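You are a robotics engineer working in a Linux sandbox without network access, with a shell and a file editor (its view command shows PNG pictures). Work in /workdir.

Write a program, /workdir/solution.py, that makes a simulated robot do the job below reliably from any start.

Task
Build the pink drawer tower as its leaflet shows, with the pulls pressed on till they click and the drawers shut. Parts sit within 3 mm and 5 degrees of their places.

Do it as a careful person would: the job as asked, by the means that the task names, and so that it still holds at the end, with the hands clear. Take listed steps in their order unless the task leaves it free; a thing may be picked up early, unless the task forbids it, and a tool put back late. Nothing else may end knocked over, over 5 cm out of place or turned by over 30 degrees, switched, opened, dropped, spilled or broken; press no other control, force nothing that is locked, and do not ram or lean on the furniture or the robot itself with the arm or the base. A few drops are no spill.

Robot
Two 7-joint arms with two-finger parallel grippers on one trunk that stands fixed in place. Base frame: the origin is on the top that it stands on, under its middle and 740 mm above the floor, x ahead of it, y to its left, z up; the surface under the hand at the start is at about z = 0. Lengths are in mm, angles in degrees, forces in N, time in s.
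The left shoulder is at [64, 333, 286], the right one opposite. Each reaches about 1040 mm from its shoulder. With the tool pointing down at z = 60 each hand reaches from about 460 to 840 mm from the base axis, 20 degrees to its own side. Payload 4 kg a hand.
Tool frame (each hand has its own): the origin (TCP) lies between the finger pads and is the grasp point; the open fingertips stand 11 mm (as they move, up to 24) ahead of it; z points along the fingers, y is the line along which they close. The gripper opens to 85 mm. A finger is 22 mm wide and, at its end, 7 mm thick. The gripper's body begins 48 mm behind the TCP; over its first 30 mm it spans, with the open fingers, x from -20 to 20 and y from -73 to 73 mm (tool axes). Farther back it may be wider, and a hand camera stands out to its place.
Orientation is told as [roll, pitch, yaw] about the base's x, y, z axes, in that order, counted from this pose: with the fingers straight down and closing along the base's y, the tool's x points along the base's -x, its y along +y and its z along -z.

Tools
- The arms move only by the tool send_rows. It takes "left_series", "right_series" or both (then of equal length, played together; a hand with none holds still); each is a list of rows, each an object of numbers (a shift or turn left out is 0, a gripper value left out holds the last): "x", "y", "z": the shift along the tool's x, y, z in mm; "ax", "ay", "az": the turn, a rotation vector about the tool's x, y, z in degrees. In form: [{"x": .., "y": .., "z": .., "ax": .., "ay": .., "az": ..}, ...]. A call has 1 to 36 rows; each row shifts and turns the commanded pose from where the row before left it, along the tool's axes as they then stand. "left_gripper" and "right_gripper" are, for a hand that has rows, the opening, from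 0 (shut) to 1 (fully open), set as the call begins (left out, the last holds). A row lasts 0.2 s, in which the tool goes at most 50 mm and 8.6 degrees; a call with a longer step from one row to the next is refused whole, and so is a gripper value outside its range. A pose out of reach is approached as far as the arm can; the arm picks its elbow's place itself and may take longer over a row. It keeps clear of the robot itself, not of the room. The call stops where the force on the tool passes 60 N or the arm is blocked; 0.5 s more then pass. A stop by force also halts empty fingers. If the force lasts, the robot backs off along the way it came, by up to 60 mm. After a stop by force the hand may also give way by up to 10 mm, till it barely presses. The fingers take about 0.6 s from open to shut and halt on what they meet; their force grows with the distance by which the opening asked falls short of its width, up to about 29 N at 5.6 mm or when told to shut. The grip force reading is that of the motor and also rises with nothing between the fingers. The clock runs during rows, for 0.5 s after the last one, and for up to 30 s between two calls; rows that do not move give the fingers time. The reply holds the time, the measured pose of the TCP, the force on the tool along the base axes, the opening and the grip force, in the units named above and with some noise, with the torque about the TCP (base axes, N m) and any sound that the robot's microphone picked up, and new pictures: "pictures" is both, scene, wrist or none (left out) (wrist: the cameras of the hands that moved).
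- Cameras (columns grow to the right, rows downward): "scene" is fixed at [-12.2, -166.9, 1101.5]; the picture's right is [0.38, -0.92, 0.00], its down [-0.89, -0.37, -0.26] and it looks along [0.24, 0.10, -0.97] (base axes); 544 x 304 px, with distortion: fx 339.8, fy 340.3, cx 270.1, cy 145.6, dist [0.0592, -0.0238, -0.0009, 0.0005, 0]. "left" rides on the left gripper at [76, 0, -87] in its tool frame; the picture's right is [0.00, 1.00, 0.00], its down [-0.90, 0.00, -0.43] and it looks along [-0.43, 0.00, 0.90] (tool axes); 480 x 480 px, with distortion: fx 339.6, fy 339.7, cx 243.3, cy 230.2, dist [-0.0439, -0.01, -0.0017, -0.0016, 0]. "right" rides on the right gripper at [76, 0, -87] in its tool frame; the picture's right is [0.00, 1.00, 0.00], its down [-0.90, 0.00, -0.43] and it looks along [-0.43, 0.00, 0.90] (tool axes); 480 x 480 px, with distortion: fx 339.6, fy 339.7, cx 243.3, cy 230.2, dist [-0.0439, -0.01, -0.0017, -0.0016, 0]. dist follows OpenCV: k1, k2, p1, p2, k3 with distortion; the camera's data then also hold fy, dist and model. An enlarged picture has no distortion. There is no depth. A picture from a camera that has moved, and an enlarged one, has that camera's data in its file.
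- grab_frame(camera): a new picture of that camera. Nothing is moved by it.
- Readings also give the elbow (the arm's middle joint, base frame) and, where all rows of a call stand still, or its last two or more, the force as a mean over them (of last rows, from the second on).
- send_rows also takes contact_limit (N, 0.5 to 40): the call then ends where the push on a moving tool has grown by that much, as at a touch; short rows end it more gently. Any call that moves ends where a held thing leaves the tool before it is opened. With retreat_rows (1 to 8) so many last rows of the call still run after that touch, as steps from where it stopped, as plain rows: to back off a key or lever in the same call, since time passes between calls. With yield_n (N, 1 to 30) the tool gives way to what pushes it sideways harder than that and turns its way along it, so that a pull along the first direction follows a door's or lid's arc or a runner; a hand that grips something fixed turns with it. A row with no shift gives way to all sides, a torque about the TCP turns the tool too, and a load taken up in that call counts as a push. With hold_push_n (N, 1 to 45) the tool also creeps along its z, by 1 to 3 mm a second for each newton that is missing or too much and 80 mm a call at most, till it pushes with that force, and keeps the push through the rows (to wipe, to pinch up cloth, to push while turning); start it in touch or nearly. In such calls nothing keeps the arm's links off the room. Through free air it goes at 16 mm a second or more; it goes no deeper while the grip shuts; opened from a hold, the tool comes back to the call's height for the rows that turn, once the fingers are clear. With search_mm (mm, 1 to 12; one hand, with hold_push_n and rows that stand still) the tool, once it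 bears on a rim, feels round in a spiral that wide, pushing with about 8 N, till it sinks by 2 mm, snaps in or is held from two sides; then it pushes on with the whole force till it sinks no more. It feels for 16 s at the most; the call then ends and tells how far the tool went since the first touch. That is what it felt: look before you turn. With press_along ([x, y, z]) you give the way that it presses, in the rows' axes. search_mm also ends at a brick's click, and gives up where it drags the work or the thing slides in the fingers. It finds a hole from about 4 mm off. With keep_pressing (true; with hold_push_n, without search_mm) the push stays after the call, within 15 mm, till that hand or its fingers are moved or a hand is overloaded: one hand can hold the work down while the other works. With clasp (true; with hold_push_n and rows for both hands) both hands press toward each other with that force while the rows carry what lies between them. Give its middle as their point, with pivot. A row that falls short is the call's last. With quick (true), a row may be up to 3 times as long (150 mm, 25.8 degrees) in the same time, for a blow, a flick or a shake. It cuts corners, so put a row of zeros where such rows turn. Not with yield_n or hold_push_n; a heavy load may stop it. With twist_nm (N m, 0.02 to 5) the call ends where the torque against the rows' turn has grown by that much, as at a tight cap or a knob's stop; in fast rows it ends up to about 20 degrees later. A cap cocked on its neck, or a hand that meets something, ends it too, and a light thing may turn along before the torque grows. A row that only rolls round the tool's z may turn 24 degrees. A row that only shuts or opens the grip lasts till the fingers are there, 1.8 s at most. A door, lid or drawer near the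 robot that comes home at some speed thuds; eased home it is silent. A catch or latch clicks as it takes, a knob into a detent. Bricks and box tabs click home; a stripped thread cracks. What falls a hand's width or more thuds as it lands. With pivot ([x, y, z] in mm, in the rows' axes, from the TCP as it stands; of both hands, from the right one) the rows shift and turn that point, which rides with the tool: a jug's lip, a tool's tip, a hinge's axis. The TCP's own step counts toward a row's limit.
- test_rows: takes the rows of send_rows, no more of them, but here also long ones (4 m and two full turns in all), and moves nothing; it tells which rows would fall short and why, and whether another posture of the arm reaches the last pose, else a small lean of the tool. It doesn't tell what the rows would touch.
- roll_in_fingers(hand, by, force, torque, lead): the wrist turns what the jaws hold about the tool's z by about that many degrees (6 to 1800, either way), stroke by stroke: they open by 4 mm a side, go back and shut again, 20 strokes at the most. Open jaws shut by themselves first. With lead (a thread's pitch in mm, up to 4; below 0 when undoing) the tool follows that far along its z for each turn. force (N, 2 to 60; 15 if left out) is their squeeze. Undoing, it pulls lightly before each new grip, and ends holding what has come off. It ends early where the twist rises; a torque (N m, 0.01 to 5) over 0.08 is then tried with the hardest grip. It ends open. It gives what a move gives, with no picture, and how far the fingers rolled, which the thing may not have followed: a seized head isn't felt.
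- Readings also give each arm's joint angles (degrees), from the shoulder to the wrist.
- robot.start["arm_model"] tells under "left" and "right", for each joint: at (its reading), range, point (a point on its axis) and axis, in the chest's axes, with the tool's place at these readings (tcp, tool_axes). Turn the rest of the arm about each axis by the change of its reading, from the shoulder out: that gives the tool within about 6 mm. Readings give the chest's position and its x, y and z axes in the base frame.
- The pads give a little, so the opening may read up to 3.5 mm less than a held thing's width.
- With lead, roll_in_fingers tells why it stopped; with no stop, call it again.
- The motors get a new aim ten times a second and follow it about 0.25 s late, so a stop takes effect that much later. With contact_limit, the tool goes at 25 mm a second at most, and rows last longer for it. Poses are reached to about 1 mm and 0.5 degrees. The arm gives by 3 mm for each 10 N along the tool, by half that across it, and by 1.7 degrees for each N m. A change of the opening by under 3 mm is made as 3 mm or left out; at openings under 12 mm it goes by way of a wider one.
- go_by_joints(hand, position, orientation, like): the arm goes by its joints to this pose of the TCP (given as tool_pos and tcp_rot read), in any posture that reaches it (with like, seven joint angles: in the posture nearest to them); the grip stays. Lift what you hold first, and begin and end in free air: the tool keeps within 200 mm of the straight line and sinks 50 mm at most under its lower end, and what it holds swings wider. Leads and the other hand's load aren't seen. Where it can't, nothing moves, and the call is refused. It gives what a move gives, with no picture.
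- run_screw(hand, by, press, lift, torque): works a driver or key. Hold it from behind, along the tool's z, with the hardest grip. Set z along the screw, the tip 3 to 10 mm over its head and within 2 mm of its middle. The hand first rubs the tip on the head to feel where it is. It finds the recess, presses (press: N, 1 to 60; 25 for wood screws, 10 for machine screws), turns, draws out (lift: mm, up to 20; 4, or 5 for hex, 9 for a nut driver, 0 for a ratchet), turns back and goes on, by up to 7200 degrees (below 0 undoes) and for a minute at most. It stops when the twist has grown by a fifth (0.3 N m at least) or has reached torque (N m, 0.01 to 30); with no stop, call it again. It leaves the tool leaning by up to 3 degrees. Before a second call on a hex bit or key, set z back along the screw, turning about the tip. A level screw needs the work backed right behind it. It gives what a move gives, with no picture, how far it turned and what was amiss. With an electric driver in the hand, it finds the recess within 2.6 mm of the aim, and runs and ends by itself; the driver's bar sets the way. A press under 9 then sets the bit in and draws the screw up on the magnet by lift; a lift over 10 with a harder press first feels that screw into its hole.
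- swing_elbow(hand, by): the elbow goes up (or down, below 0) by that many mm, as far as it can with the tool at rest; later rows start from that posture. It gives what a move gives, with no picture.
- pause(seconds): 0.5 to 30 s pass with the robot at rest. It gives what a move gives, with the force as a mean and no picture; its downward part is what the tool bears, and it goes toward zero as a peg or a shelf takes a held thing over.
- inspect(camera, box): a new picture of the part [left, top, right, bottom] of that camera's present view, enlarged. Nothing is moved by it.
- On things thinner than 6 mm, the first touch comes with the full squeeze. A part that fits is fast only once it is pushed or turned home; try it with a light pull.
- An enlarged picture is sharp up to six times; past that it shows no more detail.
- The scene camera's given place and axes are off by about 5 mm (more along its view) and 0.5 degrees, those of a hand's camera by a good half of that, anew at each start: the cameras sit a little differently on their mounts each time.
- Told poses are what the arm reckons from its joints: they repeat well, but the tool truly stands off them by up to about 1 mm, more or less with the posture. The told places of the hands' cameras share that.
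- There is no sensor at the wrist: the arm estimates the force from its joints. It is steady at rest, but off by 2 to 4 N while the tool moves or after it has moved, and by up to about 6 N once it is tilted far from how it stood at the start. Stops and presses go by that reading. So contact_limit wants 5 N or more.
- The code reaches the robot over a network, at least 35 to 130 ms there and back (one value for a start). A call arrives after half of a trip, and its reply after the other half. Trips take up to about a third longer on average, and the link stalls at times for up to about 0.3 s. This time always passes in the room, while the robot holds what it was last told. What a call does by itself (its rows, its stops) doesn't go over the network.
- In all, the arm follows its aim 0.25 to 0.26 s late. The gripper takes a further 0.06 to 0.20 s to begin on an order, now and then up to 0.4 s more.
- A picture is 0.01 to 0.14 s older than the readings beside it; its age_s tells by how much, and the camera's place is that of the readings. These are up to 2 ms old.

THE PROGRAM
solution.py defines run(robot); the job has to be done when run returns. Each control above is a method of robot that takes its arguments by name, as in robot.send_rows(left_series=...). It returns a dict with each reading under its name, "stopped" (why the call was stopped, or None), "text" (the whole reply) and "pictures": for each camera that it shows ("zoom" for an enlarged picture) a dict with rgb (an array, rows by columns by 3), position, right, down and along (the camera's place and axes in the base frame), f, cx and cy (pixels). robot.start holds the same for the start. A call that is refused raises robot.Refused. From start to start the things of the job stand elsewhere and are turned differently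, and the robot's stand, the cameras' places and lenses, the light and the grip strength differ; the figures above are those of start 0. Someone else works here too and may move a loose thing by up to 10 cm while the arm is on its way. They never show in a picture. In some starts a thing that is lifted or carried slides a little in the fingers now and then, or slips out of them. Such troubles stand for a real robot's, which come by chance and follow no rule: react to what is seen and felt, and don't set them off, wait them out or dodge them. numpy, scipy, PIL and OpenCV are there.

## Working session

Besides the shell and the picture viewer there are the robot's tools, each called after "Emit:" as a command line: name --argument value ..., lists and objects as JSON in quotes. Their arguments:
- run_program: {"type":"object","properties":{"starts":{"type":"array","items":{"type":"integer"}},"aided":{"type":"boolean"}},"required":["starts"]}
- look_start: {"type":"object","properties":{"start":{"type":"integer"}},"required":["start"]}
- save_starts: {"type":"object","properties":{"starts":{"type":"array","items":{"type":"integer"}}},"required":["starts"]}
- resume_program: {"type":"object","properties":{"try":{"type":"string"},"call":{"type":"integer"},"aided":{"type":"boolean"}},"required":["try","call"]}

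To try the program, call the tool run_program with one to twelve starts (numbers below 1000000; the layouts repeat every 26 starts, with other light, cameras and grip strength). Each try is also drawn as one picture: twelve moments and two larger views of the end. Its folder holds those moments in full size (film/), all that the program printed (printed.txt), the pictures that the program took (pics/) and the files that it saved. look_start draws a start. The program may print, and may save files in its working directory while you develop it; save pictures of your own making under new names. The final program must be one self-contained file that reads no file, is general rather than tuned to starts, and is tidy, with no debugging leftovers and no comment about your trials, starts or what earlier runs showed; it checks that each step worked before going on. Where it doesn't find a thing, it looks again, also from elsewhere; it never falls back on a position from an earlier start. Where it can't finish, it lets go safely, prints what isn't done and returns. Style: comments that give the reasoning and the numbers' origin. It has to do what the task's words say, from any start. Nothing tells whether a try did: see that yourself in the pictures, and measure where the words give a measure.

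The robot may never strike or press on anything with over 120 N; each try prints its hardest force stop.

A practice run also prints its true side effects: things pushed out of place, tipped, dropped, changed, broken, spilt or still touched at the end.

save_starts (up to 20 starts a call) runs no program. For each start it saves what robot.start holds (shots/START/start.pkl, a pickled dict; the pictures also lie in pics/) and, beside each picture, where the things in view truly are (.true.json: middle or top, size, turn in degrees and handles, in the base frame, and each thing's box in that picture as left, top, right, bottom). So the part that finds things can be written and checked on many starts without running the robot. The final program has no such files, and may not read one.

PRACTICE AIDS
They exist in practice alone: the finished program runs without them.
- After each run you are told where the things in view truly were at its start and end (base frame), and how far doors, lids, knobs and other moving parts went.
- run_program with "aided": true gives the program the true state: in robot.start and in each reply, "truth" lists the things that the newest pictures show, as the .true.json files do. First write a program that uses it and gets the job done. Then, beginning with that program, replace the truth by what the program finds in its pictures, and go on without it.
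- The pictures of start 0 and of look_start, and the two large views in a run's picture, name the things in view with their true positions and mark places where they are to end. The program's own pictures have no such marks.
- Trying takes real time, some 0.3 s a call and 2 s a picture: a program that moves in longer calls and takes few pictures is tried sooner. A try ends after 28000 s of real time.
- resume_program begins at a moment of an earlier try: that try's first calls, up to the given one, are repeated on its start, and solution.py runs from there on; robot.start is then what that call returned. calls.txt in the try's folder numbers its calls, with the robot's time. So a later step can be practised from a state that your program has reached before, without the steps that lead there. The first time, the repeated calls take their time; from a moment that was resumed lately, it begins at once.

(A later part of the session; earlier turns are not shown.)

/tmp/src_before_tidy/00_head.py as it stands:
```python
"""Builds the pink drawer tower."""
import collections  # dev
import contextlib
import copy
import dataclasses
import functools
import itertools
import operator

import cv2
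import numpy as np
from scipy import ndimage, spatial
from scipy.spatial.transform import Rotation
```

```bash
cd /workdir && cat src/00_head.py src/10_frames.py src/20_shapes.py
```

```text
"""Builds the pink drawer tower as its leaflet shows: on the base three storeys, each of two walls, a drawer with its pull
and its divider, and a shelf (the third gets the top instead), and then the cup in the top's well.

The parts' sizes are known, so each is found by fitting its edges to the pictures of the hands' cameras (`Fit`, `Scout`).
A grip is chosen that has room both where the part lies and where it goes; failing that, the part is laid down on the way
and taken anew (`plan_move`). The held part and its seat are measured from one place, the part is lowered till it touches,
and a last look tells whether it sits (`Watch`, `Hands`). What goes amiss raises a `Setback`; the `Job` then finds again
what has been dropped or moved and goes on from the first step that is still open.
"""
import collections  # dev
import contextlib
import copy
import dataclasses
import functools
import itertools
import operator

import cv2
import numpy as np
from scipy import ndimage, spatial
from scipy.spatial.transform import Rotation


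# ------------------------------------------------------------------ frames
# Poses are 4 x 4 matrices in the base frame; lengths in mm, angles in degrees.

X, Y, Z = np.eye(3)
DOWN = np.diag([-1.0, 1.0, -1.0, 1.0])  # the tool at roll = pitch = yaw = 0


def shift(x=0.0, y=0.0, z=0.0):
    T = np.eye(4)
    T[:3, 3] = x, y, z
    return T


def turn(axis, degrees=1.0):
    T = np.eye(4)
    T[:3, :3] = Rotation.from_rotvec(np.asarray(axis, float) * degrees, degrees=True).as_matrix()
    return T


def flat(x, y, z=0.0, yaw=0.0):
    """The pose of something that stands level."""
    return shift(x, y, z) @ turn(Z, yaw)


def inv(T):
    out = np.eye(4)
    out[:3, :3] = T[:3, :3].T
    out[:3, 3] = -T[:3, :3].T @ T[:3, 3]
    return out


def apply(T, points):
    return np.asarray(points, float) @ T[:3, :3].T + T[:3, 3]


def rotvec(T):
    return Rotation.from_matrix(T[:3, :3]).as_rotvec(degrees=True)


def nudge(six):
    """A small motion from a shift and a rotation vector."""
    return shift(*six[:3]) @ turn(six[3:])


def six_of(T):
    return np.r_[T[:3, 3], rotvec(T)]


def tidy(T):
    """The same pose without the rounding errors of a long product."""
    return nudge(six_of(T))


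def yaw_of(T):
    return np.degrees(np.arctan2(T[1, 0] - T[0, 1], T[0, 0] + T[1, 1]))


def wrap(degrees, period=360.0):
    return (degrees + period / 2) % period - period / 2


def norm(v):
    return np.sqrt(dot(v, v))


def unit(v):
    v = np.asarray(v, float)
    return v / np.maximum(norm(v), 1e-9)[..., None]


def dot(a, b):
    return np.einsum('...k,...k->...', a, b)


def skin(boxes, spacing):
    """Points on the faces of boxes."""
    out = []
    for low, high in boxes:
        ticks = [np.linspace(a, b, int(np.ceil((b - a) / spacing)) + 1) for a, b in zip(low, high)]
        grid = np.stack(np.meshgrid(*ticks), -1).reshape(-1, 3)
        out.append(grid[((grid == low) | (grid == high)).any(1)])
    return np.vstack(out)


def box_distance(points, boxes):
    """From each point to the nearest of the boxes; below zero inside."""
    out = abs(points[:, None] - boxes.mean(1)) - (boxes[:, 1] - boxes[:, 0]) / 2
    return (norm(np.maximum(out, 0)) + np.minimum(out.max(-1), 0)).min(1)


def corners(boxes):
    """The eight corners of a box, or of each of many."""
    return np.where(np.array(list(itertools.product((0, 1), repeat=3)), bool), boxes[..., 1:, :], boxes[..., :1, :])


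# ------------------------------------------------------------------ the kit
# Each part has its origin under its middle, x across the tower and y towards its back.
# The sizes were measured on enlarged pictures of the parts.

PEG_X, PEG_Y = 45.0, 50.0  # where the pegs and holes of the plates are
CORNERS = [(sx * PEG_X, sy * PEG_Y) for sx in (-1, 1) for sy in (-1, 1)]


def circle(x, y, r, n=24):
    a = np.arange(n) * 2 * np.pi / n
    return np.c_[x + r * np.cos(a), y + r * np.sin(a)]


def column(r, height, count):
    """Boxes that fill an upright cylinder."""
    angles = (np.arange(count) + 0.5) * np.pi / 2 / count
    return np.array([[[-x, -y, 0], [x, y, height]] for x, y in r * np.c_[np.cos(angles), np.sin(angles)]])


def oblong(x0, x1, y0, y1, radii=(0, 0, 0, 0)):
    """Counter-clockwise outline from the corner (x1, y1) on, each corner with its own radius."""
    out = []
    for k, ((sx, sy), r) in enumerate(zip(((1, 1), (-1, 1), (-1, -1), (1, -1)), np.broadcast_to(radii, 4))):
        a = np.radians(90 * k + np.linspace(0, 90, 7 if r else 1))
        out.append(np.c_[(x1 if sx > 0 else x0) - sx * r + r * np.cos(a), (y1 if sy > 0 else y0) - sy * r + r * np.sin(a)])
    return np.vstack(out)


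class Shape:
    """A part as points on its edges, which are looked for in pictures, and as boxes,
    which hide edges and which the gripper has to clear."""

    def __init__(self, colour, spacing=2.5):
        self.colour, self.spacing = colour, spacing
        self.boxes, self.core = np.zeros((0, 2, 3)), None  # the core is the middle of its main body
        self.edges = np.zeros((0, 15))  # point, tangent, the two faces' normals, bevel, smooth, length

    def bounds(self):
        return np.array([self.boxes[:, 0].min(0), self.boxes[:, 1].max(0)])

    def hull(self):
        """The outermost points in 150 directions; their mean is the point that shows in the middle of every outline."""
        directions = unit(np.random.default_rng(0).normal(size=(75, 3)))
        return self.edges[(self.edges[:, :3] @ np.r_[directions, -directions].T).argmax(0), :3]

    @property
    def middle(self):
        return self.bounds.mean(0)

    @property
    def radius(self):
        return norm(self.bounds[1] - self.bounds[0]) / 2

    def box(self, x0, x1, y0, y1, z0, z1):
        self.boxes = np.r_[self.boxes, [np.sort([[x0, y0, z0], [x1, y1, z1]], axis=0)]]

    def edge(self, a, b, n1, n2, bevel=0.0, smooth=False):
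        a, b = np.asarray(a, float), np.asarray(b, float)
        n = max(1, int(round(norm(b - a) / self.spacing)))
        points = a + (np.arange(n)[:, None] + 0.5) / n * (b - a)
        rest = np.r_[unit(b - a), unit(n1), unit(n2), bevel, smooth, norm(b - a) / n]
        self.edges = np.r_[self.edges, np.c_[points, np.tile(rest, (n, 1))]]

    @staticmethod
    def _sides(outline, hollow):
        ends = np.roll(outline, -1, axis=0)
        normals = unit(np.c_[ends[:, 1] - outline[:, 1], outline[:, 0] - ends[:, 0], np.zeros(len(ends))])
        return ends, -normals if hollow else normals

    def rim(self, outline, z, bevel=0.0, hollow=False, slopes=(90, 0)):
        """A level edge between two faces whose normals rise by `slopes` degrees."""
        ends, normals = self._sides(outline, hollow)
        for a, b, n in zip(outline, ends, normals):
            n1, n2 = (n * np.cos(s) + Z * np.sin(s) for s in np.radians(slopes))
            self.edge((*a, z), (*b, z), n1, n2, bevel)

    def flanks(self, outline, z0, z1, bevel=0.0):
        """Upright edges; those of a round flank show only as its outline."""
        _, normals = self._sides(outline, False)
        for a, n1, n2 in zip(outline, np.roll(normals, 1, axis=0), normals):
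            smooth = n1 @ n2 > 0.7
            self.edge((*a, z0), (*a, z1), n1, n2, 0.0 if smooth else bevel, smooth)

    def prism(self, outline, z0, z1, bevel=0.0, foot=True):
        if not len(self.edges):
            self.core = np.r_[(outline.min(0) + outline.max(0)) / 2, (z0 + z1) / 2]
        self.rim(outline, z1, bevel)
        self.flanks(outline, z0, z1, bevel)
        if foot:
            self.rim(outline, z0, bevel, slopes=(-90, 0))

    def slab(self, x0, x1, y0, y1, z0, z1, r):
        """Boxes that fill an oblong with round corners."""
        self.box(x0 + r, x1 - r, y0, y1, z0, z1)
        self.box(x0, x1, y0 + r, y1 - r, z0, z1)

    def peg(self, x, y, z0, z1):
        """A peg 6 mm thick with a chamfered end."""
        self.rim(circle(x, y, 2, 10), z1, slopes=(90, 45))
        self.rim(circle(x, y, 3, 12), z1 - 1.5, slopes=(45, 0))
        self.flanks(circle(x, y, 3), z0, z1 - 1.5)
        self.box(x - 2.4, x + 2.4, y - 2.4, y + 2.4, z0, z1 - 0.5)

    def hole(self, x, y, z, r=3.3):
        self.rim(circle(x, y, r, 14), z - 1, hollow=True, slopes=(45, 0))
        self.rim(circle(x, y, r + 1, 14), z, hollow=True, slopes=(90, 45))

    def stop(self, z):
        """The ledge at a plate's back, against which a drawer shuts."""
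        self.prism(oblong(-35.8, 35.8, 53, 56), z, z + 9, 0.3, foot=False)
        self.box(-35.8, 35.8, 53, 56, z, z + 9)


def make_plate(thickness):
    s = Shape('pink')
    s.prism(oblong(-51, 51, -56, 56, 4), 0, thickness, 0.5)
    return s


def make_base():
    s = make_plate(9)
    s.slab(-51, 51, -56, 56, 0, 9, 3)
    s.stop(9)
    for x, y in CORNERS:
        s.peg(x, y, 9, 16)
    return s


def make_shelf():
    s, (side, front, back) = make_plate(8), (24.5, -36.5, 32.5)  # its window
    s.rim(oblong(-side, side, front, back), 8, hollow=True)
    s.rim(oblong(-side, side, front, back), 0, hollow=True, slopes=(-90, 0))
    for k in (-1, 1):
        s.box(k * side, k * 51, -53, 53, 0, 8)
    s.box(-48, 48, -56, front, 0, 8)
    s.box(-48, 48, back, 56, 0, 8)
    s.stop(8)
    for x, y in CORNERS:
        s.hole(x, y, 8)
    return s


def make_top():
    s, (side, front, back), (well, r) = make_plate(16), (32.7, -44, -12), (22, 22.1)  # its tray, and its well for the cup
    s.rim(oblong(-side, side, front, back), 16, hollow=True)
    s.rim(circle(0, well, r, 48), 16, hollow=True)
    s.slab(-51, 51, -56, 56, 0, 5, 3)
    for y0, y1 in ((-56, front), (back, well - r), (well + r, 56)):
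        s.box(-48, 48, y0, y1, 0, 16)
    for k in (-1, 1):
        s.box(k * side, k * 51, -53, 53, 0, 16)
        s.box(k * r, k * side, back, 53, 0, 16)
    for x, y in CORNERS:
        s.hole(x, y, 16)
    return s


def make_wall():
    s = Shape('pink')
    s.prism(oblong(-6, 6, -56, 56), 0, 34, 0.5)
    s.box(-6, 6, -56, 56, 0, 34)
    for k in (-1, 1):
        s.peg(0, k * PEG_Y, 34, 49)
        s.edge((-6, k * 44, 34), (6, k * 44, 34), Z, Z + 0.1 * Y)  # the seam of the post under the peg
    return s


def make_drawer():
    s, x, y, thick = Shape('white'), 38, 54, 2.8
    s.prism(oblong(-x, x, -y, y, 3.6), 0, 30, 0.85)
    s.rim(oblong(thick - x, x - thick, thick - y, y - thick, 3.6 - thick), 30, 0.3, hollow=True)
    s.slab(-x, x, -y, y, 0, 4, 2)
    for k in (-1, 1):
        s.box(k * x, k * (x - thick), 2 - y, y - 2, 0, 30)
        s.box(2 - x, x - 2, k * y, k * (y - thick), 0, 30)
    s.prism(oblong(-9, 9, -65, 1 - y), 0, 14, 0.5)  # the lug for the pull
    s.box(-9, 9, -65, -y, 0, 14)
    s.hole(0, -60, 14, 2.6)
    return s


def make_divider():
    s = Shape('yellow')
    s.prism(oblong(-34.5, 34.5, -1.3, 1.3), 0.7, 25, 0.2)
    s.box(-34.5, 34.5, -1.3, 1.3, 0, 25)
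    return s


def make_pull():
    """The origin is where the stem leaves the underside."""
    s, x, front, back, height, r = Shape('teal', 1.0), 13, -15.5, 5.5, 10.5, 8.1
    s.prism(oblong(-x, x, front, back, (0, 0, r, r)), 0, height, 0.75)
    s.box(-x, x, front + r / 2, back, 0, height)
    s.box(r / 2 - x, x - r / 2, front + 0.6, back, 0, height)
    s.flanks(circle(0, 0, 2.5), -7.8, 0)
    s.rim(circle(0, 0, 2.5, 12), -8, 0.5, slopes=(-90, 0))
    s.box(-1.7, 1.7, -1.7, 1.7, -8.5, 0)
    return s


def make_cup():
    s, r, height = Shape('teal'), 20.9, 48
    s.prism(circle(0, 0, r, 48), 0, height, 0.5)
    s.rim(circle(0, 0, r - 2.2, 48), height, 0.5, hollow=True)
    s.boxes = column(r, height - 1, 3)
    return s


def make_board():
    """The dividers' wooden board; the origin lies under the middle one of its three slots."""
    s = Shape('board')
    s.prism(oblong(-40, 100, -66, 66, 4), 0, 12, 0.5)
    s.box(-40, 100, -66, 66, 0, 12)
    return s


def make_rack():
    """The stretch of the wooden peg board on which one wall stands."""
    s = Shape('board')
    s.prism(oblong(-25, 25, -63, 63), 0, 8)
    s.box(-25, 25, -63, 63, 0, 8)
    for k in (-1, 1):
        s.peg(0, k * PEG_Y, 8, 15.5)
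    return s


SHAPES = dict(board=make_board(), rack=make_rack(), base=make_base(), wall=make_wall(), drawer=make_drawer(), pull=make_pull(),
              divider=make_divider(), shelf=make_shelf(), top=make_top(), cup=make_cup())
```

```bash
cd /workdir && cat src/30_vision.py
```

```text
# ------------------------------------------------------------------ pictures

COLOURS = ['pink', 'white', 'yellow', 'teal', 'board']
WOOD = np.array([0.18, -0.27], np.float32)  # the table's log(red / green) and log(blue / green) in neutral light


def ramp(value, low, high):
    return np.clip((value - low) / (high - low), 0, 1)


def disc(radius):
    return cv2.getStructuringElement(cv2.MORPH_ELLIPSE, (2 * int(round(radius)) + 1,) * 2)


def fill(image, points, value):
    cv2.fillConvexPoly(image, cv2.convexHull(np.int32(16 * points)), float(value), shift=4)


def sample(image, uv):
    """Bilinear values of an image at an array of (column, row) places."""
    flat_uv = np.ascontiguousarray(uv, np.float32).reshape(-1, 2)
    count = len(flat_uv)
    grid = np.resize(flat_uv, (count // 1024 + 1, 1024, 2))
    values = cv2.remap(image, grid, None, cv2.INTER_LINEAR, borderMode=cv2.BORDER_REPLICATE)
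    return values.reshape(-1, *image.shape[2:])[:count].reshape(uv.shape[:-1] + image.shape[2:])


class Picture:
    """A picture with its camera; `blinds` are (pose, boxes) of the robot's parts that stand in the view."""

    def __init__(self, data, mount=np.eye(4), blinds=()):
        self.told = np.eye(4)
        axes = np.c_[data['right'], data['down'], data['along']]
        self.told[:3, :3], self.told[:3, 3] = Rotation.from_matrix(axes).as_matrix(), data['position']
        self.mount, self.blinds = mount, list(blinds)
        self.f = np.array([data['f'], data.get('fy', data['f'])])
        self.centre = np.array([data['cx'], data['cy']])
        self.dist = np.asarray(data.get('dist', np.zeros(5)), float)
        self.rgb = np.asarray(data['rgb'])
        self.size = np.array(self.rgb.shape[1::-1])
        self._cache = {}

    @property
    def pose(self):
        return self.told @ self.mount

    def halved(self):
        """The picture at half the size and with half the grain."""
        small = copy.copy(self)
        small.rgb, small._cache = cv2.resize(self.rgb, None, fx=0.5, fy=0.5, interpolation=cv2.INTER_AREA), {}
        small.f, small.centre, small.size = self.f / 2, (self.centre - 0.5) / 2, np.array(small.rgb.shape[1::-1])
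        return small

    def pixel(self, local):
        """Pixels of points given in the camera's own frame."""
        xy = local[..., :2] / np.maximum(local[..., 2:], 1e-3)
        xy = np.clip(xy, -1.5, 1.5)  # the lens model folds back far outside the view
        x, y = xy[..., 0], xy[..., 1]
        k1, k2, p1, p2, k3 = self.dist
        r2 = x * x + y * y
        radial = 1 + r2 * (k1 + r2 * (k2 + r2 * k3))
        xy = np.stack([x * radial + 2 * p1 * x * y + p2 * (r2 + 2 * x * x),
                       y * radial + p1 * (r2 + 2 * y * y) + 2 * p2 * x * y], -1)
        return xy * self.f + self.centre

    def project(self, points):
        return self.pixel(apply(inv(self.pose), points))

    def within(self, uv, margin=0.0):
        return np.all((uv >= margin) & (uv <= self.size - 1 - margin), axis=-1)

    def ray(self, uv):
        K = np.array([[self.f[0], 0, self.centre[0]], [0, self.f[1], self.centre[1]], [0, 0, 1]])
        xy = cv2.undistortPoints(np.reshape(uv, (-1, 1, 2)).astype(float), K, self.dist).reshape(np.shape(uv))
        return unit(np.concatenate([xy, np.ones(xy.shape[:-1] + (1,))], -1) @ self.pose[:3, :3].T)

    def on_level(self, uv, z):
        ray, eye = self.ray(uv), self.pose[:3, 3]
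        return eye + ray * ((z - eye[2]) / np.minimum(ray[..., 2:], -1e-3))

    def _kept(self, key, make):
        if key not in self._cache:
            self._cache[key] = make()
        return self._cache[key]

    def logs(self):
        """Logarithms of the colours: shade and exposure then only add a constant."""
        return np.log(cv2.GaussianBlur(self.rgb.astype(np.float32), (0, 0), 0.8) + 6)

    def channels(self):
        """Brightness and two colour differences, in which edges are measured."""
        mix = np.array([[0.33, 0.33, 0.33], [0.5, -1.0, 0.5], [0.7, 0.0, -0.7]], np.float32)
        return self._kept('channels', lambda: self.logs() @ mix.T)

    def tints(self):
        """Redness and blueness, counted from the table's, which takes out the camera's colour cast."""
        def make():
            r, g, b = np.moveaxis(self.logs(), -1, 0)
            tints, wood = np.stack([r - g, b - g], -1), WOOD
            for reach in (0.16, 0.1):
                table = tints[::4, ::4][(norm(tints[::4, ::4] - wood) < reach) & (g[::4, ::4] > 3.3)]
                if len(table) > 500:
                    wood = np.median(table, axis=0)
            return np.moveaxis(tints - wood, -1, 0)
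        return self._kept('tints', make)

    def colour(self, name):
        """How surely each pixel has a colour, from 0 to 1. Counted from the table, white lies at (-0.19, 0.26),
        pink at (0.25, 0.3), or (0.3, 0) where the table lights it, teal beyond (-0.5, 0.2) and yellow beyond (0, -0.45)."""
        def make():
            red, blue = self.tints()
            if name == 'pink':
                return ramp(blue + 0.8 * red, 0.13, 0.25) * ramp(red, -0.12, -0.02)
            if name == 'teal':
                return ramp(red, -0.35, -0.55) * ramp(blue, -0.05, 0.08)
            if name == 'yellow':
                return cv2.dilate(ramp(blue, -0.17, -0.32) * ramp(red, 0.35, 0.22), disc(1))  # glare pales a divider's narrow top
            if name == 'white':
                return ramp(blue, 0.09, 0.18) * ramp(red, 0.0, -0.1) * ramp(red, -0.45, -0.3)
            if name == 'board':
                return ramp(blue, 0.09, 0.05) * ramp(abs(red), 0.2, 0.12)
            return ramp(abs(blue), 0.13, 0.07) * ramp(abs(red + 0.3 * blue), 0.08, 0.04)
        return self._kept(name, lambda: make().astype(np.float32))

    def open_view(self):
        """1 where no part of the robot stands in the view."""
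        def make():
            mask, back = np.ones(self.rgb.shape[:2], np.uint8), inv(self.pose)
            for pose, boxes in self.blinds:
                for box in boxes:
                    local = apply(back @ pose, skin([box], 40))
                    local = local[local[:, 2] > 0.3 * norm(local)]
                    if len(local) > 2:
                        cv2.fillConvexPoly(mask, cv2.convexHull(np.int32(self.pixel(local))), 0)
            return cv2.erode(mask, np.ones((13, 13), np.uint8), borderValue=1).astype(np.float32)
        return self._kept('open', make)

    def shows(self, points, margin=2.0):
        """The pixels of points, and which of them are in plain view."""
        local = apply(inv(self.pose), points)
        uv = self.pixel(local)
        return uv, self.within(uv, margin) & (local[..., 2] > 0) & (sample(self.open_view(), uv) > 0.5)

    def ground(self, level, corner, cells, cell):
        """The pixels of a level grid (rows along y), and a weight that is 1 for a view straight down and 0 for none.
        Only every fourth cell is worked out; those between follow smoothly."""
        coarse = -(-np.asarray(cells) // 4)
        ticks = [corner[k] + cell * (4 * np.arange(coarse[k]) + 1.5) for k in (0, 1)]
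        grid = np.stack(np.meshgrid(*ticks, [level]), -1)[:, :, 0]
        local = apply(inv(self.pose), grid)
        steep = np.maximum(unit(self.pose[:3, 3] - grid)[..., 2], 0) ** 8 * (local[..., 2] > 0.5 * norm(local))
        uv, steep = (cv2.resize(np.float32(a), None, fx=4, fy=4)[:cells[1], :cells[0]] for a in (self.pixel(local), steep))
        return uv, steep * cv2.remap(self.open_view(), uv, None, cv2.INTER_NEAREST)

    def edges(self):
        """How surely each pixel lies on an edge, from 0 to 1, and the direction across that edge."""
        def make():
            gx, gy = (cv2.Sobel(self.channels(), cv2.CV_32F, *d, scale=1 / 8) for d in ((1, 0), (0, 1)))
            xx, yy, xy = dot(gx, gx), dot(gy, gy), dot(gx, gy)
            size = np.sqrt(xx + yy)
            ridge = size >= 0.7 * cv2.dilate(size, np.ones((3, 3), np.uint8))
            return ridge * size / (size + 0.03), 0.5 * np.arctan2(2 * xy, xx - yy)
        return self._kept('edges', make)

    def edge_maps(self, blur):
        """For 8 directions: how near each pixel is to an edge that runs across that direction."""
        def make():
            strength, across = self.edges()
            reach = cv2.getStructuringElement(cv2.MORPH_ELLIPSE, (2 * blur + 1,) * 2)
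            return np.stack([cv2.GaussianBlur(cv2.dilate(strength * np.cos(across - a) ** 8, reach), (0, 0), 0.6 * blur)
                             for a in np.float32(np.arange(8) * np.pi / 8)])
        return self._kept(('edges', blur), make)


def reconcile(pictures, colour, spot, reach):
    """The tool stands up to a millimetre off its reading, differently in each posture. That shows across the plane of two
    lines of sight, where a patch of colour at the `spot` has to begin and end alike in both pictures.
    Their cameras are moved till it does."""
    eyes = [picture.pose[:3, 3] - spot for picture in pictures]
    across, ticks, lags = unit(np.cross(*eyes)), np.arange(-reach, reach, 0.2), np.arange(-15, 16)
    grid = spot + ticks[:, None, None] * across + ticks[::4, None] * unit(eyes[0] - eyes[1])
    widths = (sample(picture.colour(colour), picture.project(grid)).sum(1) for picture in pictures)
    first, second = (ndimage.gaussian_filter1d(np.minimum(width, 4), 2, order=1) for width in widths)
    lag = max(lags, key=lambda k: (0.3 + first @ np.roll(second, k)) * np.exp(-0.5 * (k / 15) ** 2))
    for picture, share in zip(pictures, (-0.1, 0.1)):
        picture.told = shift(*share * lag * across) @ picture.told


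def hidden(points, eye, solids, grow=0.0):
    """Which points have one of the solids, (pose, boxes) each, between them and the eye."""
    out = np.zeros(len(points), bool)
    for pose, boxes in solids:
        back = inv(pose)
        start = np.float32(apply(back, points).T[:, None])
        step = np.float32(apply(back, eye)[:, None, None]) - start + np.float32(1e-12)
        a, b = ((np.float32(side.T[..., None]) - start) / step for side in (boxes[:, 0] - grow, boxes[:, 1] + grow))
        enter, leave = np.minimum(a, b).max(0), np.maximum(a, b).min(0)
        out |= ((enter < leave) & (leave > 0) & (enter < 1)).any(0)
    return out


class Outline:
    """The edge points of a group of parts that one picture should show.
    `members` are (shape, pose within the group); `others` are solids that may hide them."""

    def __init__(self, members, pose, picture, others=()):
        self.picture = picture
        eye = picture.pose[:3, 3]
        own = [(pose @ place, shape.boxes) for shape, place in members]
        found = []
        for shape, place in members:
            e, T = shape.edges, pose @ place
            point, tangent, n1, n2 = apply(T, e[:, :3]), *(e[:, k:k + 3] @ T[:3, :3].T for k in (3, 6, 9))
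            view = unit(eye - point)
            f1, f2 = dot(n1, view), dot(n2, view)
            contour = (f1 > 0) != (f2 > 0)
            # On a bevel the contour lies where the view grazes it, and a crease in its middle.
            out = unit(np.where(contour[:, None], n1 * abs(f2)[:, None] + n2 * abs(f1)[:, None], n1 + n2))
            point = point + e[:, 12:13] * (out - (n1 + n2) / (1 + dot(n1, n2))[:, None])
            keep = contour | ((f1 > 0) & (e[:, 13] == 0))
            keep &= picture.within(picture.project(point), 3) & (abs(dot(tangent, view)) < 0.985)
            rows = np.c_[point, tangent, out, contour, e[:, 14] * norm(np.cross(tangent, view)),
                         np.full(len(e), COLOURS.index(shape.colour))]
            found.append(rows[keep])
        rows = np.vstack(found)
        rows = rows[~hidden(rows[:, :3] + 0.5 * rows[:, 6:9], eye, own, -0.1)]
        rows = rows[~hidden(rows[:, :3] + 0.8 * unit(eye - rows[:, :3]), eye, others, 0.2)]
        rows = rows[~hidden(rows[:, :3], eye, picture.blinds, 1.0)]
        world = rows[:, :3]
        self.points, self.contour, self.length = apply(inv(pose), world), rows[:, 9] > 0, rows[:, 10]
        self.colours = rows[:, 11].astype(int)
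        self.uv = picture.project(world)
        along = unit(picture.project(world + 0.1 * rows[:, 3:6]) - self.uv)
        normal = np.c_[along[:, 1], -along[:, 0]]
        outward = dot(picture.project(world + 0.1 * rows[:, 6:9]) - self.uv, normal) >= 0
        self.normal = np.where(outward[:, None], normal, -normal)
        self.scale = picture.f[0] / norm(world - eye)  # pixels to the mm
        # Edges that fall within two pixels of each other share one edge in the picture.
        gaps, reach = np.float32(self.uv[:, None] - self.uv), 2.5 * self.scale
        across, lengthwise = dot(gaps, np.float32(self.normal)), dot(gaps, np.float32(along))
        crowd = (np.exp(-0.125 * across ** 2) * np.maximum(1 - abs(lengthwise) / np.float32(reach), 0)).T @ self.length / 2.5
        self.weight = self.length * np.where(self.contour, 1.0, 0.6) / np.maximum(crowd, 1) ** 1.5
        # Errors of neighbouring points go together: 20 mm of edge count as one reading good to 0.15 mm or half a pixel.
        self.firmness = self.weight / 20 / (0.5 ** 2 + (0.15 * self.scale) ** 2)

    def colour_at(self, uv):
        """The colour map of each point's own part, at places shaped (..., points, 2)."""
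        return sum((self.colours == k) * sample(self.picture.colour(COLOURS[k]), uv) for k in np.unique(self.colours))

    def flow(self, pose, axes):
        """Pixels that each point moves for each of the six small motions in the frame `axes`."""
        local = apply(inv(axes) @ pose, self.points)
        steps = [0 * local] + [e + 0 * local for e in np.eye(3)] + [local @ np.radians(np.cross(e, np.eye(3))) for e in np.eye(3)]
        uv = self.picture.project(apply(axes, local + 0.01 * np.array(steps)))
        return np.moveaxis(uv[1:] - uv[0], 0, -1) / 0.01

    def gradient(self, pose, axes):
        """The same across each point's edge."""
        return np.einsum('nd,ndk->nk', self.normal, self.flow(pose, axes))

    def peaks(self, reach):
        """Offsets along each point's normal, and how much each looks like this edge."""
        steps = np.arange(-reach - 1, reach + 1.01, 0.5)
        uv = self.uv + steps[:, None, None] * self.normal
        side = np.c_[-self.normal[:, 1], self.normal[:, 0]]
        profile = sum(sample(self.picture.channels(), uv + k * side) for k in (-1.5, 0, 1.5)) / 3
        slope = norm(profile[2:] - profile[:-2])
        left, mid, right = slope[:-2], slope[1:-1], slope[2:]
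        offset = steps[2:-2, None] + 0.25 * (left - right) / np.minimum(left - 2 * mid + right, -1e-6)
        uv = uv[2:-2]
        inner, outer = self.colour_at(uv - 2.5 * self.normal), self.colour_at(uv + 2.5 * self.normal)
        # A contour has the part's colour inside and counts more with another outside; a crease has it on both sides.
        # Light from the neighbours tints a part, so the wrong colour only weakens an edge.
        fits = np.where(self.contour, inner * (1 - 0.35 * outer), np.sqrt(inner * outer))
        strength = mid ** 2 / (mid ** 2 + 0.02 ** 2) * (0.6 + 0.4 * mid / (mid + 0.1))  # the grain makes slopes of up to 0.02
        return offset, np.where((mid > left) & (mid >= right), strength * (1 + fits) / 2, 0.0), fits


def sweep(members, pose, pictures, others, axes, spans, count):
    """The best few poses on a grid: `spans` gives (reach, step) for some of the six motions in the frame `axes`."""
    ticks = [np.arange(-int(r / s), int(r / s) + 1) * s for r, s in spans.values()]
    grid = np.array(list(itertools.product(*ticks)))
    score = np.zeros(len(grid))
    for picture in pictures:
        o = Outline(members, pose, picture, others)
        if len(o.uv) < 8:
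            continue
        flow = o.flow(pose, axes)[:, :, list(spans)]
        J = np.einsum('nd,ndk->nk', o.normal, flow) * [s for _, s in spans.values()]
        pixels_a_step, say = np.median(abs(J).sum(1)), leverage(J, o.firmness, 0.1 * np.eye(len(spans)))
        weight = 0.3 * o.weight + 0.7 * say / say.sum() * o.weight.sum()
        maps = picture.edge_maps(int(np.clip(round(0.4 * pixels_a_step), 1, 4)))
        bins = np.round(np.arctan2(o.normal[:, 1], o.normal[:, 0]) / (np.pi / 8)).astype(int) % 8
        aside = np.float32((0.7 * o.scale + 1.5)[:, None] * o.normal)
        for part in np.array_split(np.arange(len(grid)), len(grid) // 300 + 1):
            uv = np.float32(o.uv.ravel() + grid[part] @ flow.reshape(-1, len(spans)).T).reshape(len(part), -1, 2)
            col, row = (np.clip(np.int32(uv[..., k] + 0.5), 0, picture.size[k] - 1) for k in (0, 1))
            inner, outer, edge = o.colour_at(uv - aside), o.colour_at(uv + aside), maps[bins, row, col]
            score[part] += (edge * (1 + inner) / 2 + 0.25 * o.contour * (inner - outer)) @ weight
    peaks = np.flatnonzero(score >= ndimage.maximum_filter(score.reshape([len(t) for t in ticks]), 3).ravel())
    steps = grid[peaks[np.argsort(-score[peaks])[:count]]] @ np.eye(6)[list(spans)]
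    return [tidy(axes @ nudge(six) @ inv(axes) @ pose) for six in steps]


def pull_of_edges(o, width):
    """Each point's offset to its likeliest edge, the trust in it, and how well its colour fits."""
    offset, strength, colour = o.peaks(np.ceil(2.5 * width))
    likely = strength * np.exp(-0.5 * (offset / width) ** 2)
    best = likely.argmax(0), np.arange(len(o.uv))
    return offset[best], likely[best], colour[best]


def leverage(J, weights, stiffness):
    """How much of a pose each edge point decides. The ends of a long thin part are short, but they alone fix it lengthwise."""
    return weights * dot(J @ np.linalg.inv(stiffness + J.T @ (J * weights[:, None])), J)


class Fit:
    """Moves a group of parts from the pose `start` till its edges lie on those of the pictures.
    `spread` is the doubt of `prior` in the six motions of the frame `axes`. Gives the pose, the length of edge that is `seen`,
    the share of it that was found (`match`), the `oddness` of the pose, and a `merit` by which to compare fits."""

    WIDTHS = (3.0, 3.0, 2.0, 2.0, 1.4, 1.0, 1.0, 1.0)  # how many pixels from each point its edge is looked for, round by round

    def __init__(self, members, prior, pictures, spread, others, axes, start):
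        to_axes, self.pose = inv(prior) @ axes, start
        stiffness = np.diag(1 / np.square(spread))
        self.seen = self.match = self.oddness = self.merit = 0.0
        self.plain = self.colour = self.doubt = 0.0  # dev
        for width in self.WIDTHS:
            here = self.pose @ to_axes
            off, rows, self.pairs = six_of(inv(axes) @ here), [], []
            for o in (Outline(members, self.pose, picture, others) for picture in pictures):
                if len(o.uv):
                    offset, trust, colour = pull_of_edges(o, width)
                    rows.append((o.gradient(self.pose, here), offset, trust, colour, o.weight, o.firmness))
                    self.pairs.append((o, o.uv + offset[:, None] * o.normal, trust * o.firmness))
            if not rows:
                return
            J, offset, trust, colour, weight, firmness = map(np.concatenate, zip(*rows))
            pulls = J.T * trust * firmness
            step = np.linalg.solve(stiffness + pulls @ J, pulls @ offset - stiffness @ off)
            self.pose = tidy(here @ nudge(step) @ inv(to_axes))
        self.seen, say = weight.sum(), leverage(J, 0.5 * firmness, stiffness)
        share = 0.3 * weight / self.seen + 0.7 * say / say.sum()
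        self.match = trust @ share * ramp(colour @ weight / self.seen, 0.05, 0.4)
        self.oddness = off @ stiffness @ off
        self.merit = self.seen * (self.match - 0.25) - 2 * self.oddness
        self.plain, self.colour = trust @ weight / self.seen, colour @ weight / self.seen  # dev
        self.doubt = np.sqrt(np.diag(np.linalg.inv(stiffness + pulls @ J)))  # dev


merit = operator.attrgetter('merit')


def best_fit(members, prior, pictures, spread, others, axes, spans, count=3):
    """The best of the fits from a sweep's `count` best poses and, if more than one is asked for, from the prior itself."""
    starts = sweep(members, prior, pictures, others, axes, spans, count) + [prior] * (count > 1)
    fit = max((Fit(members, prior, pictures, spread, others, axes, start) for start in starts), key=merit)
    fit.args = (members, prior, pictures, spread, others, axes, spans)  # dev
    return fit


def fit_mount(fits):
    """The camera's true place on its mount, and the pose of a plate on the table, from fits of that plate to one picture each,
    with the hand turned different ways. The mount is off by about 4 mm and 0.3 degrees."""
    mount, pose = fits[0].pairs[0][0].picture.mount, fits[0].pose
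    stiffness = np.diag(1 / np.square([4, 4, 4, 0.3, 0.3, 0.3, 50, 50, 0.3, 0.1, 0.1, 20]))
    for _ in range(4):
        H, g = stiffness.copy(), -stiffness @ np.r_[six_of(mount), six_of(inv(flat(*pose[:2, 3], 0, yaw_of(pose))) @ pose)]
        for o, targets, w in (pair for fit in fits for pair in fit.pairs):
            o.picture.mount = mount
            J = np.c_[-o.gradient(pose, o.picture.pose), o.gradient(pose, pose)]
            miss = dot(targets - o.picture.project(apply(pose, o.points)), o.normal)
            H, g = H + J.T @ (J * w[:, None]), g + J.T @ (w * miss)
        step = np.linalg.solve(H, g)
        mount, pose = mount @ nudge(step[:6]), pose @ nudge(step[6:])
    return mount, pose
```

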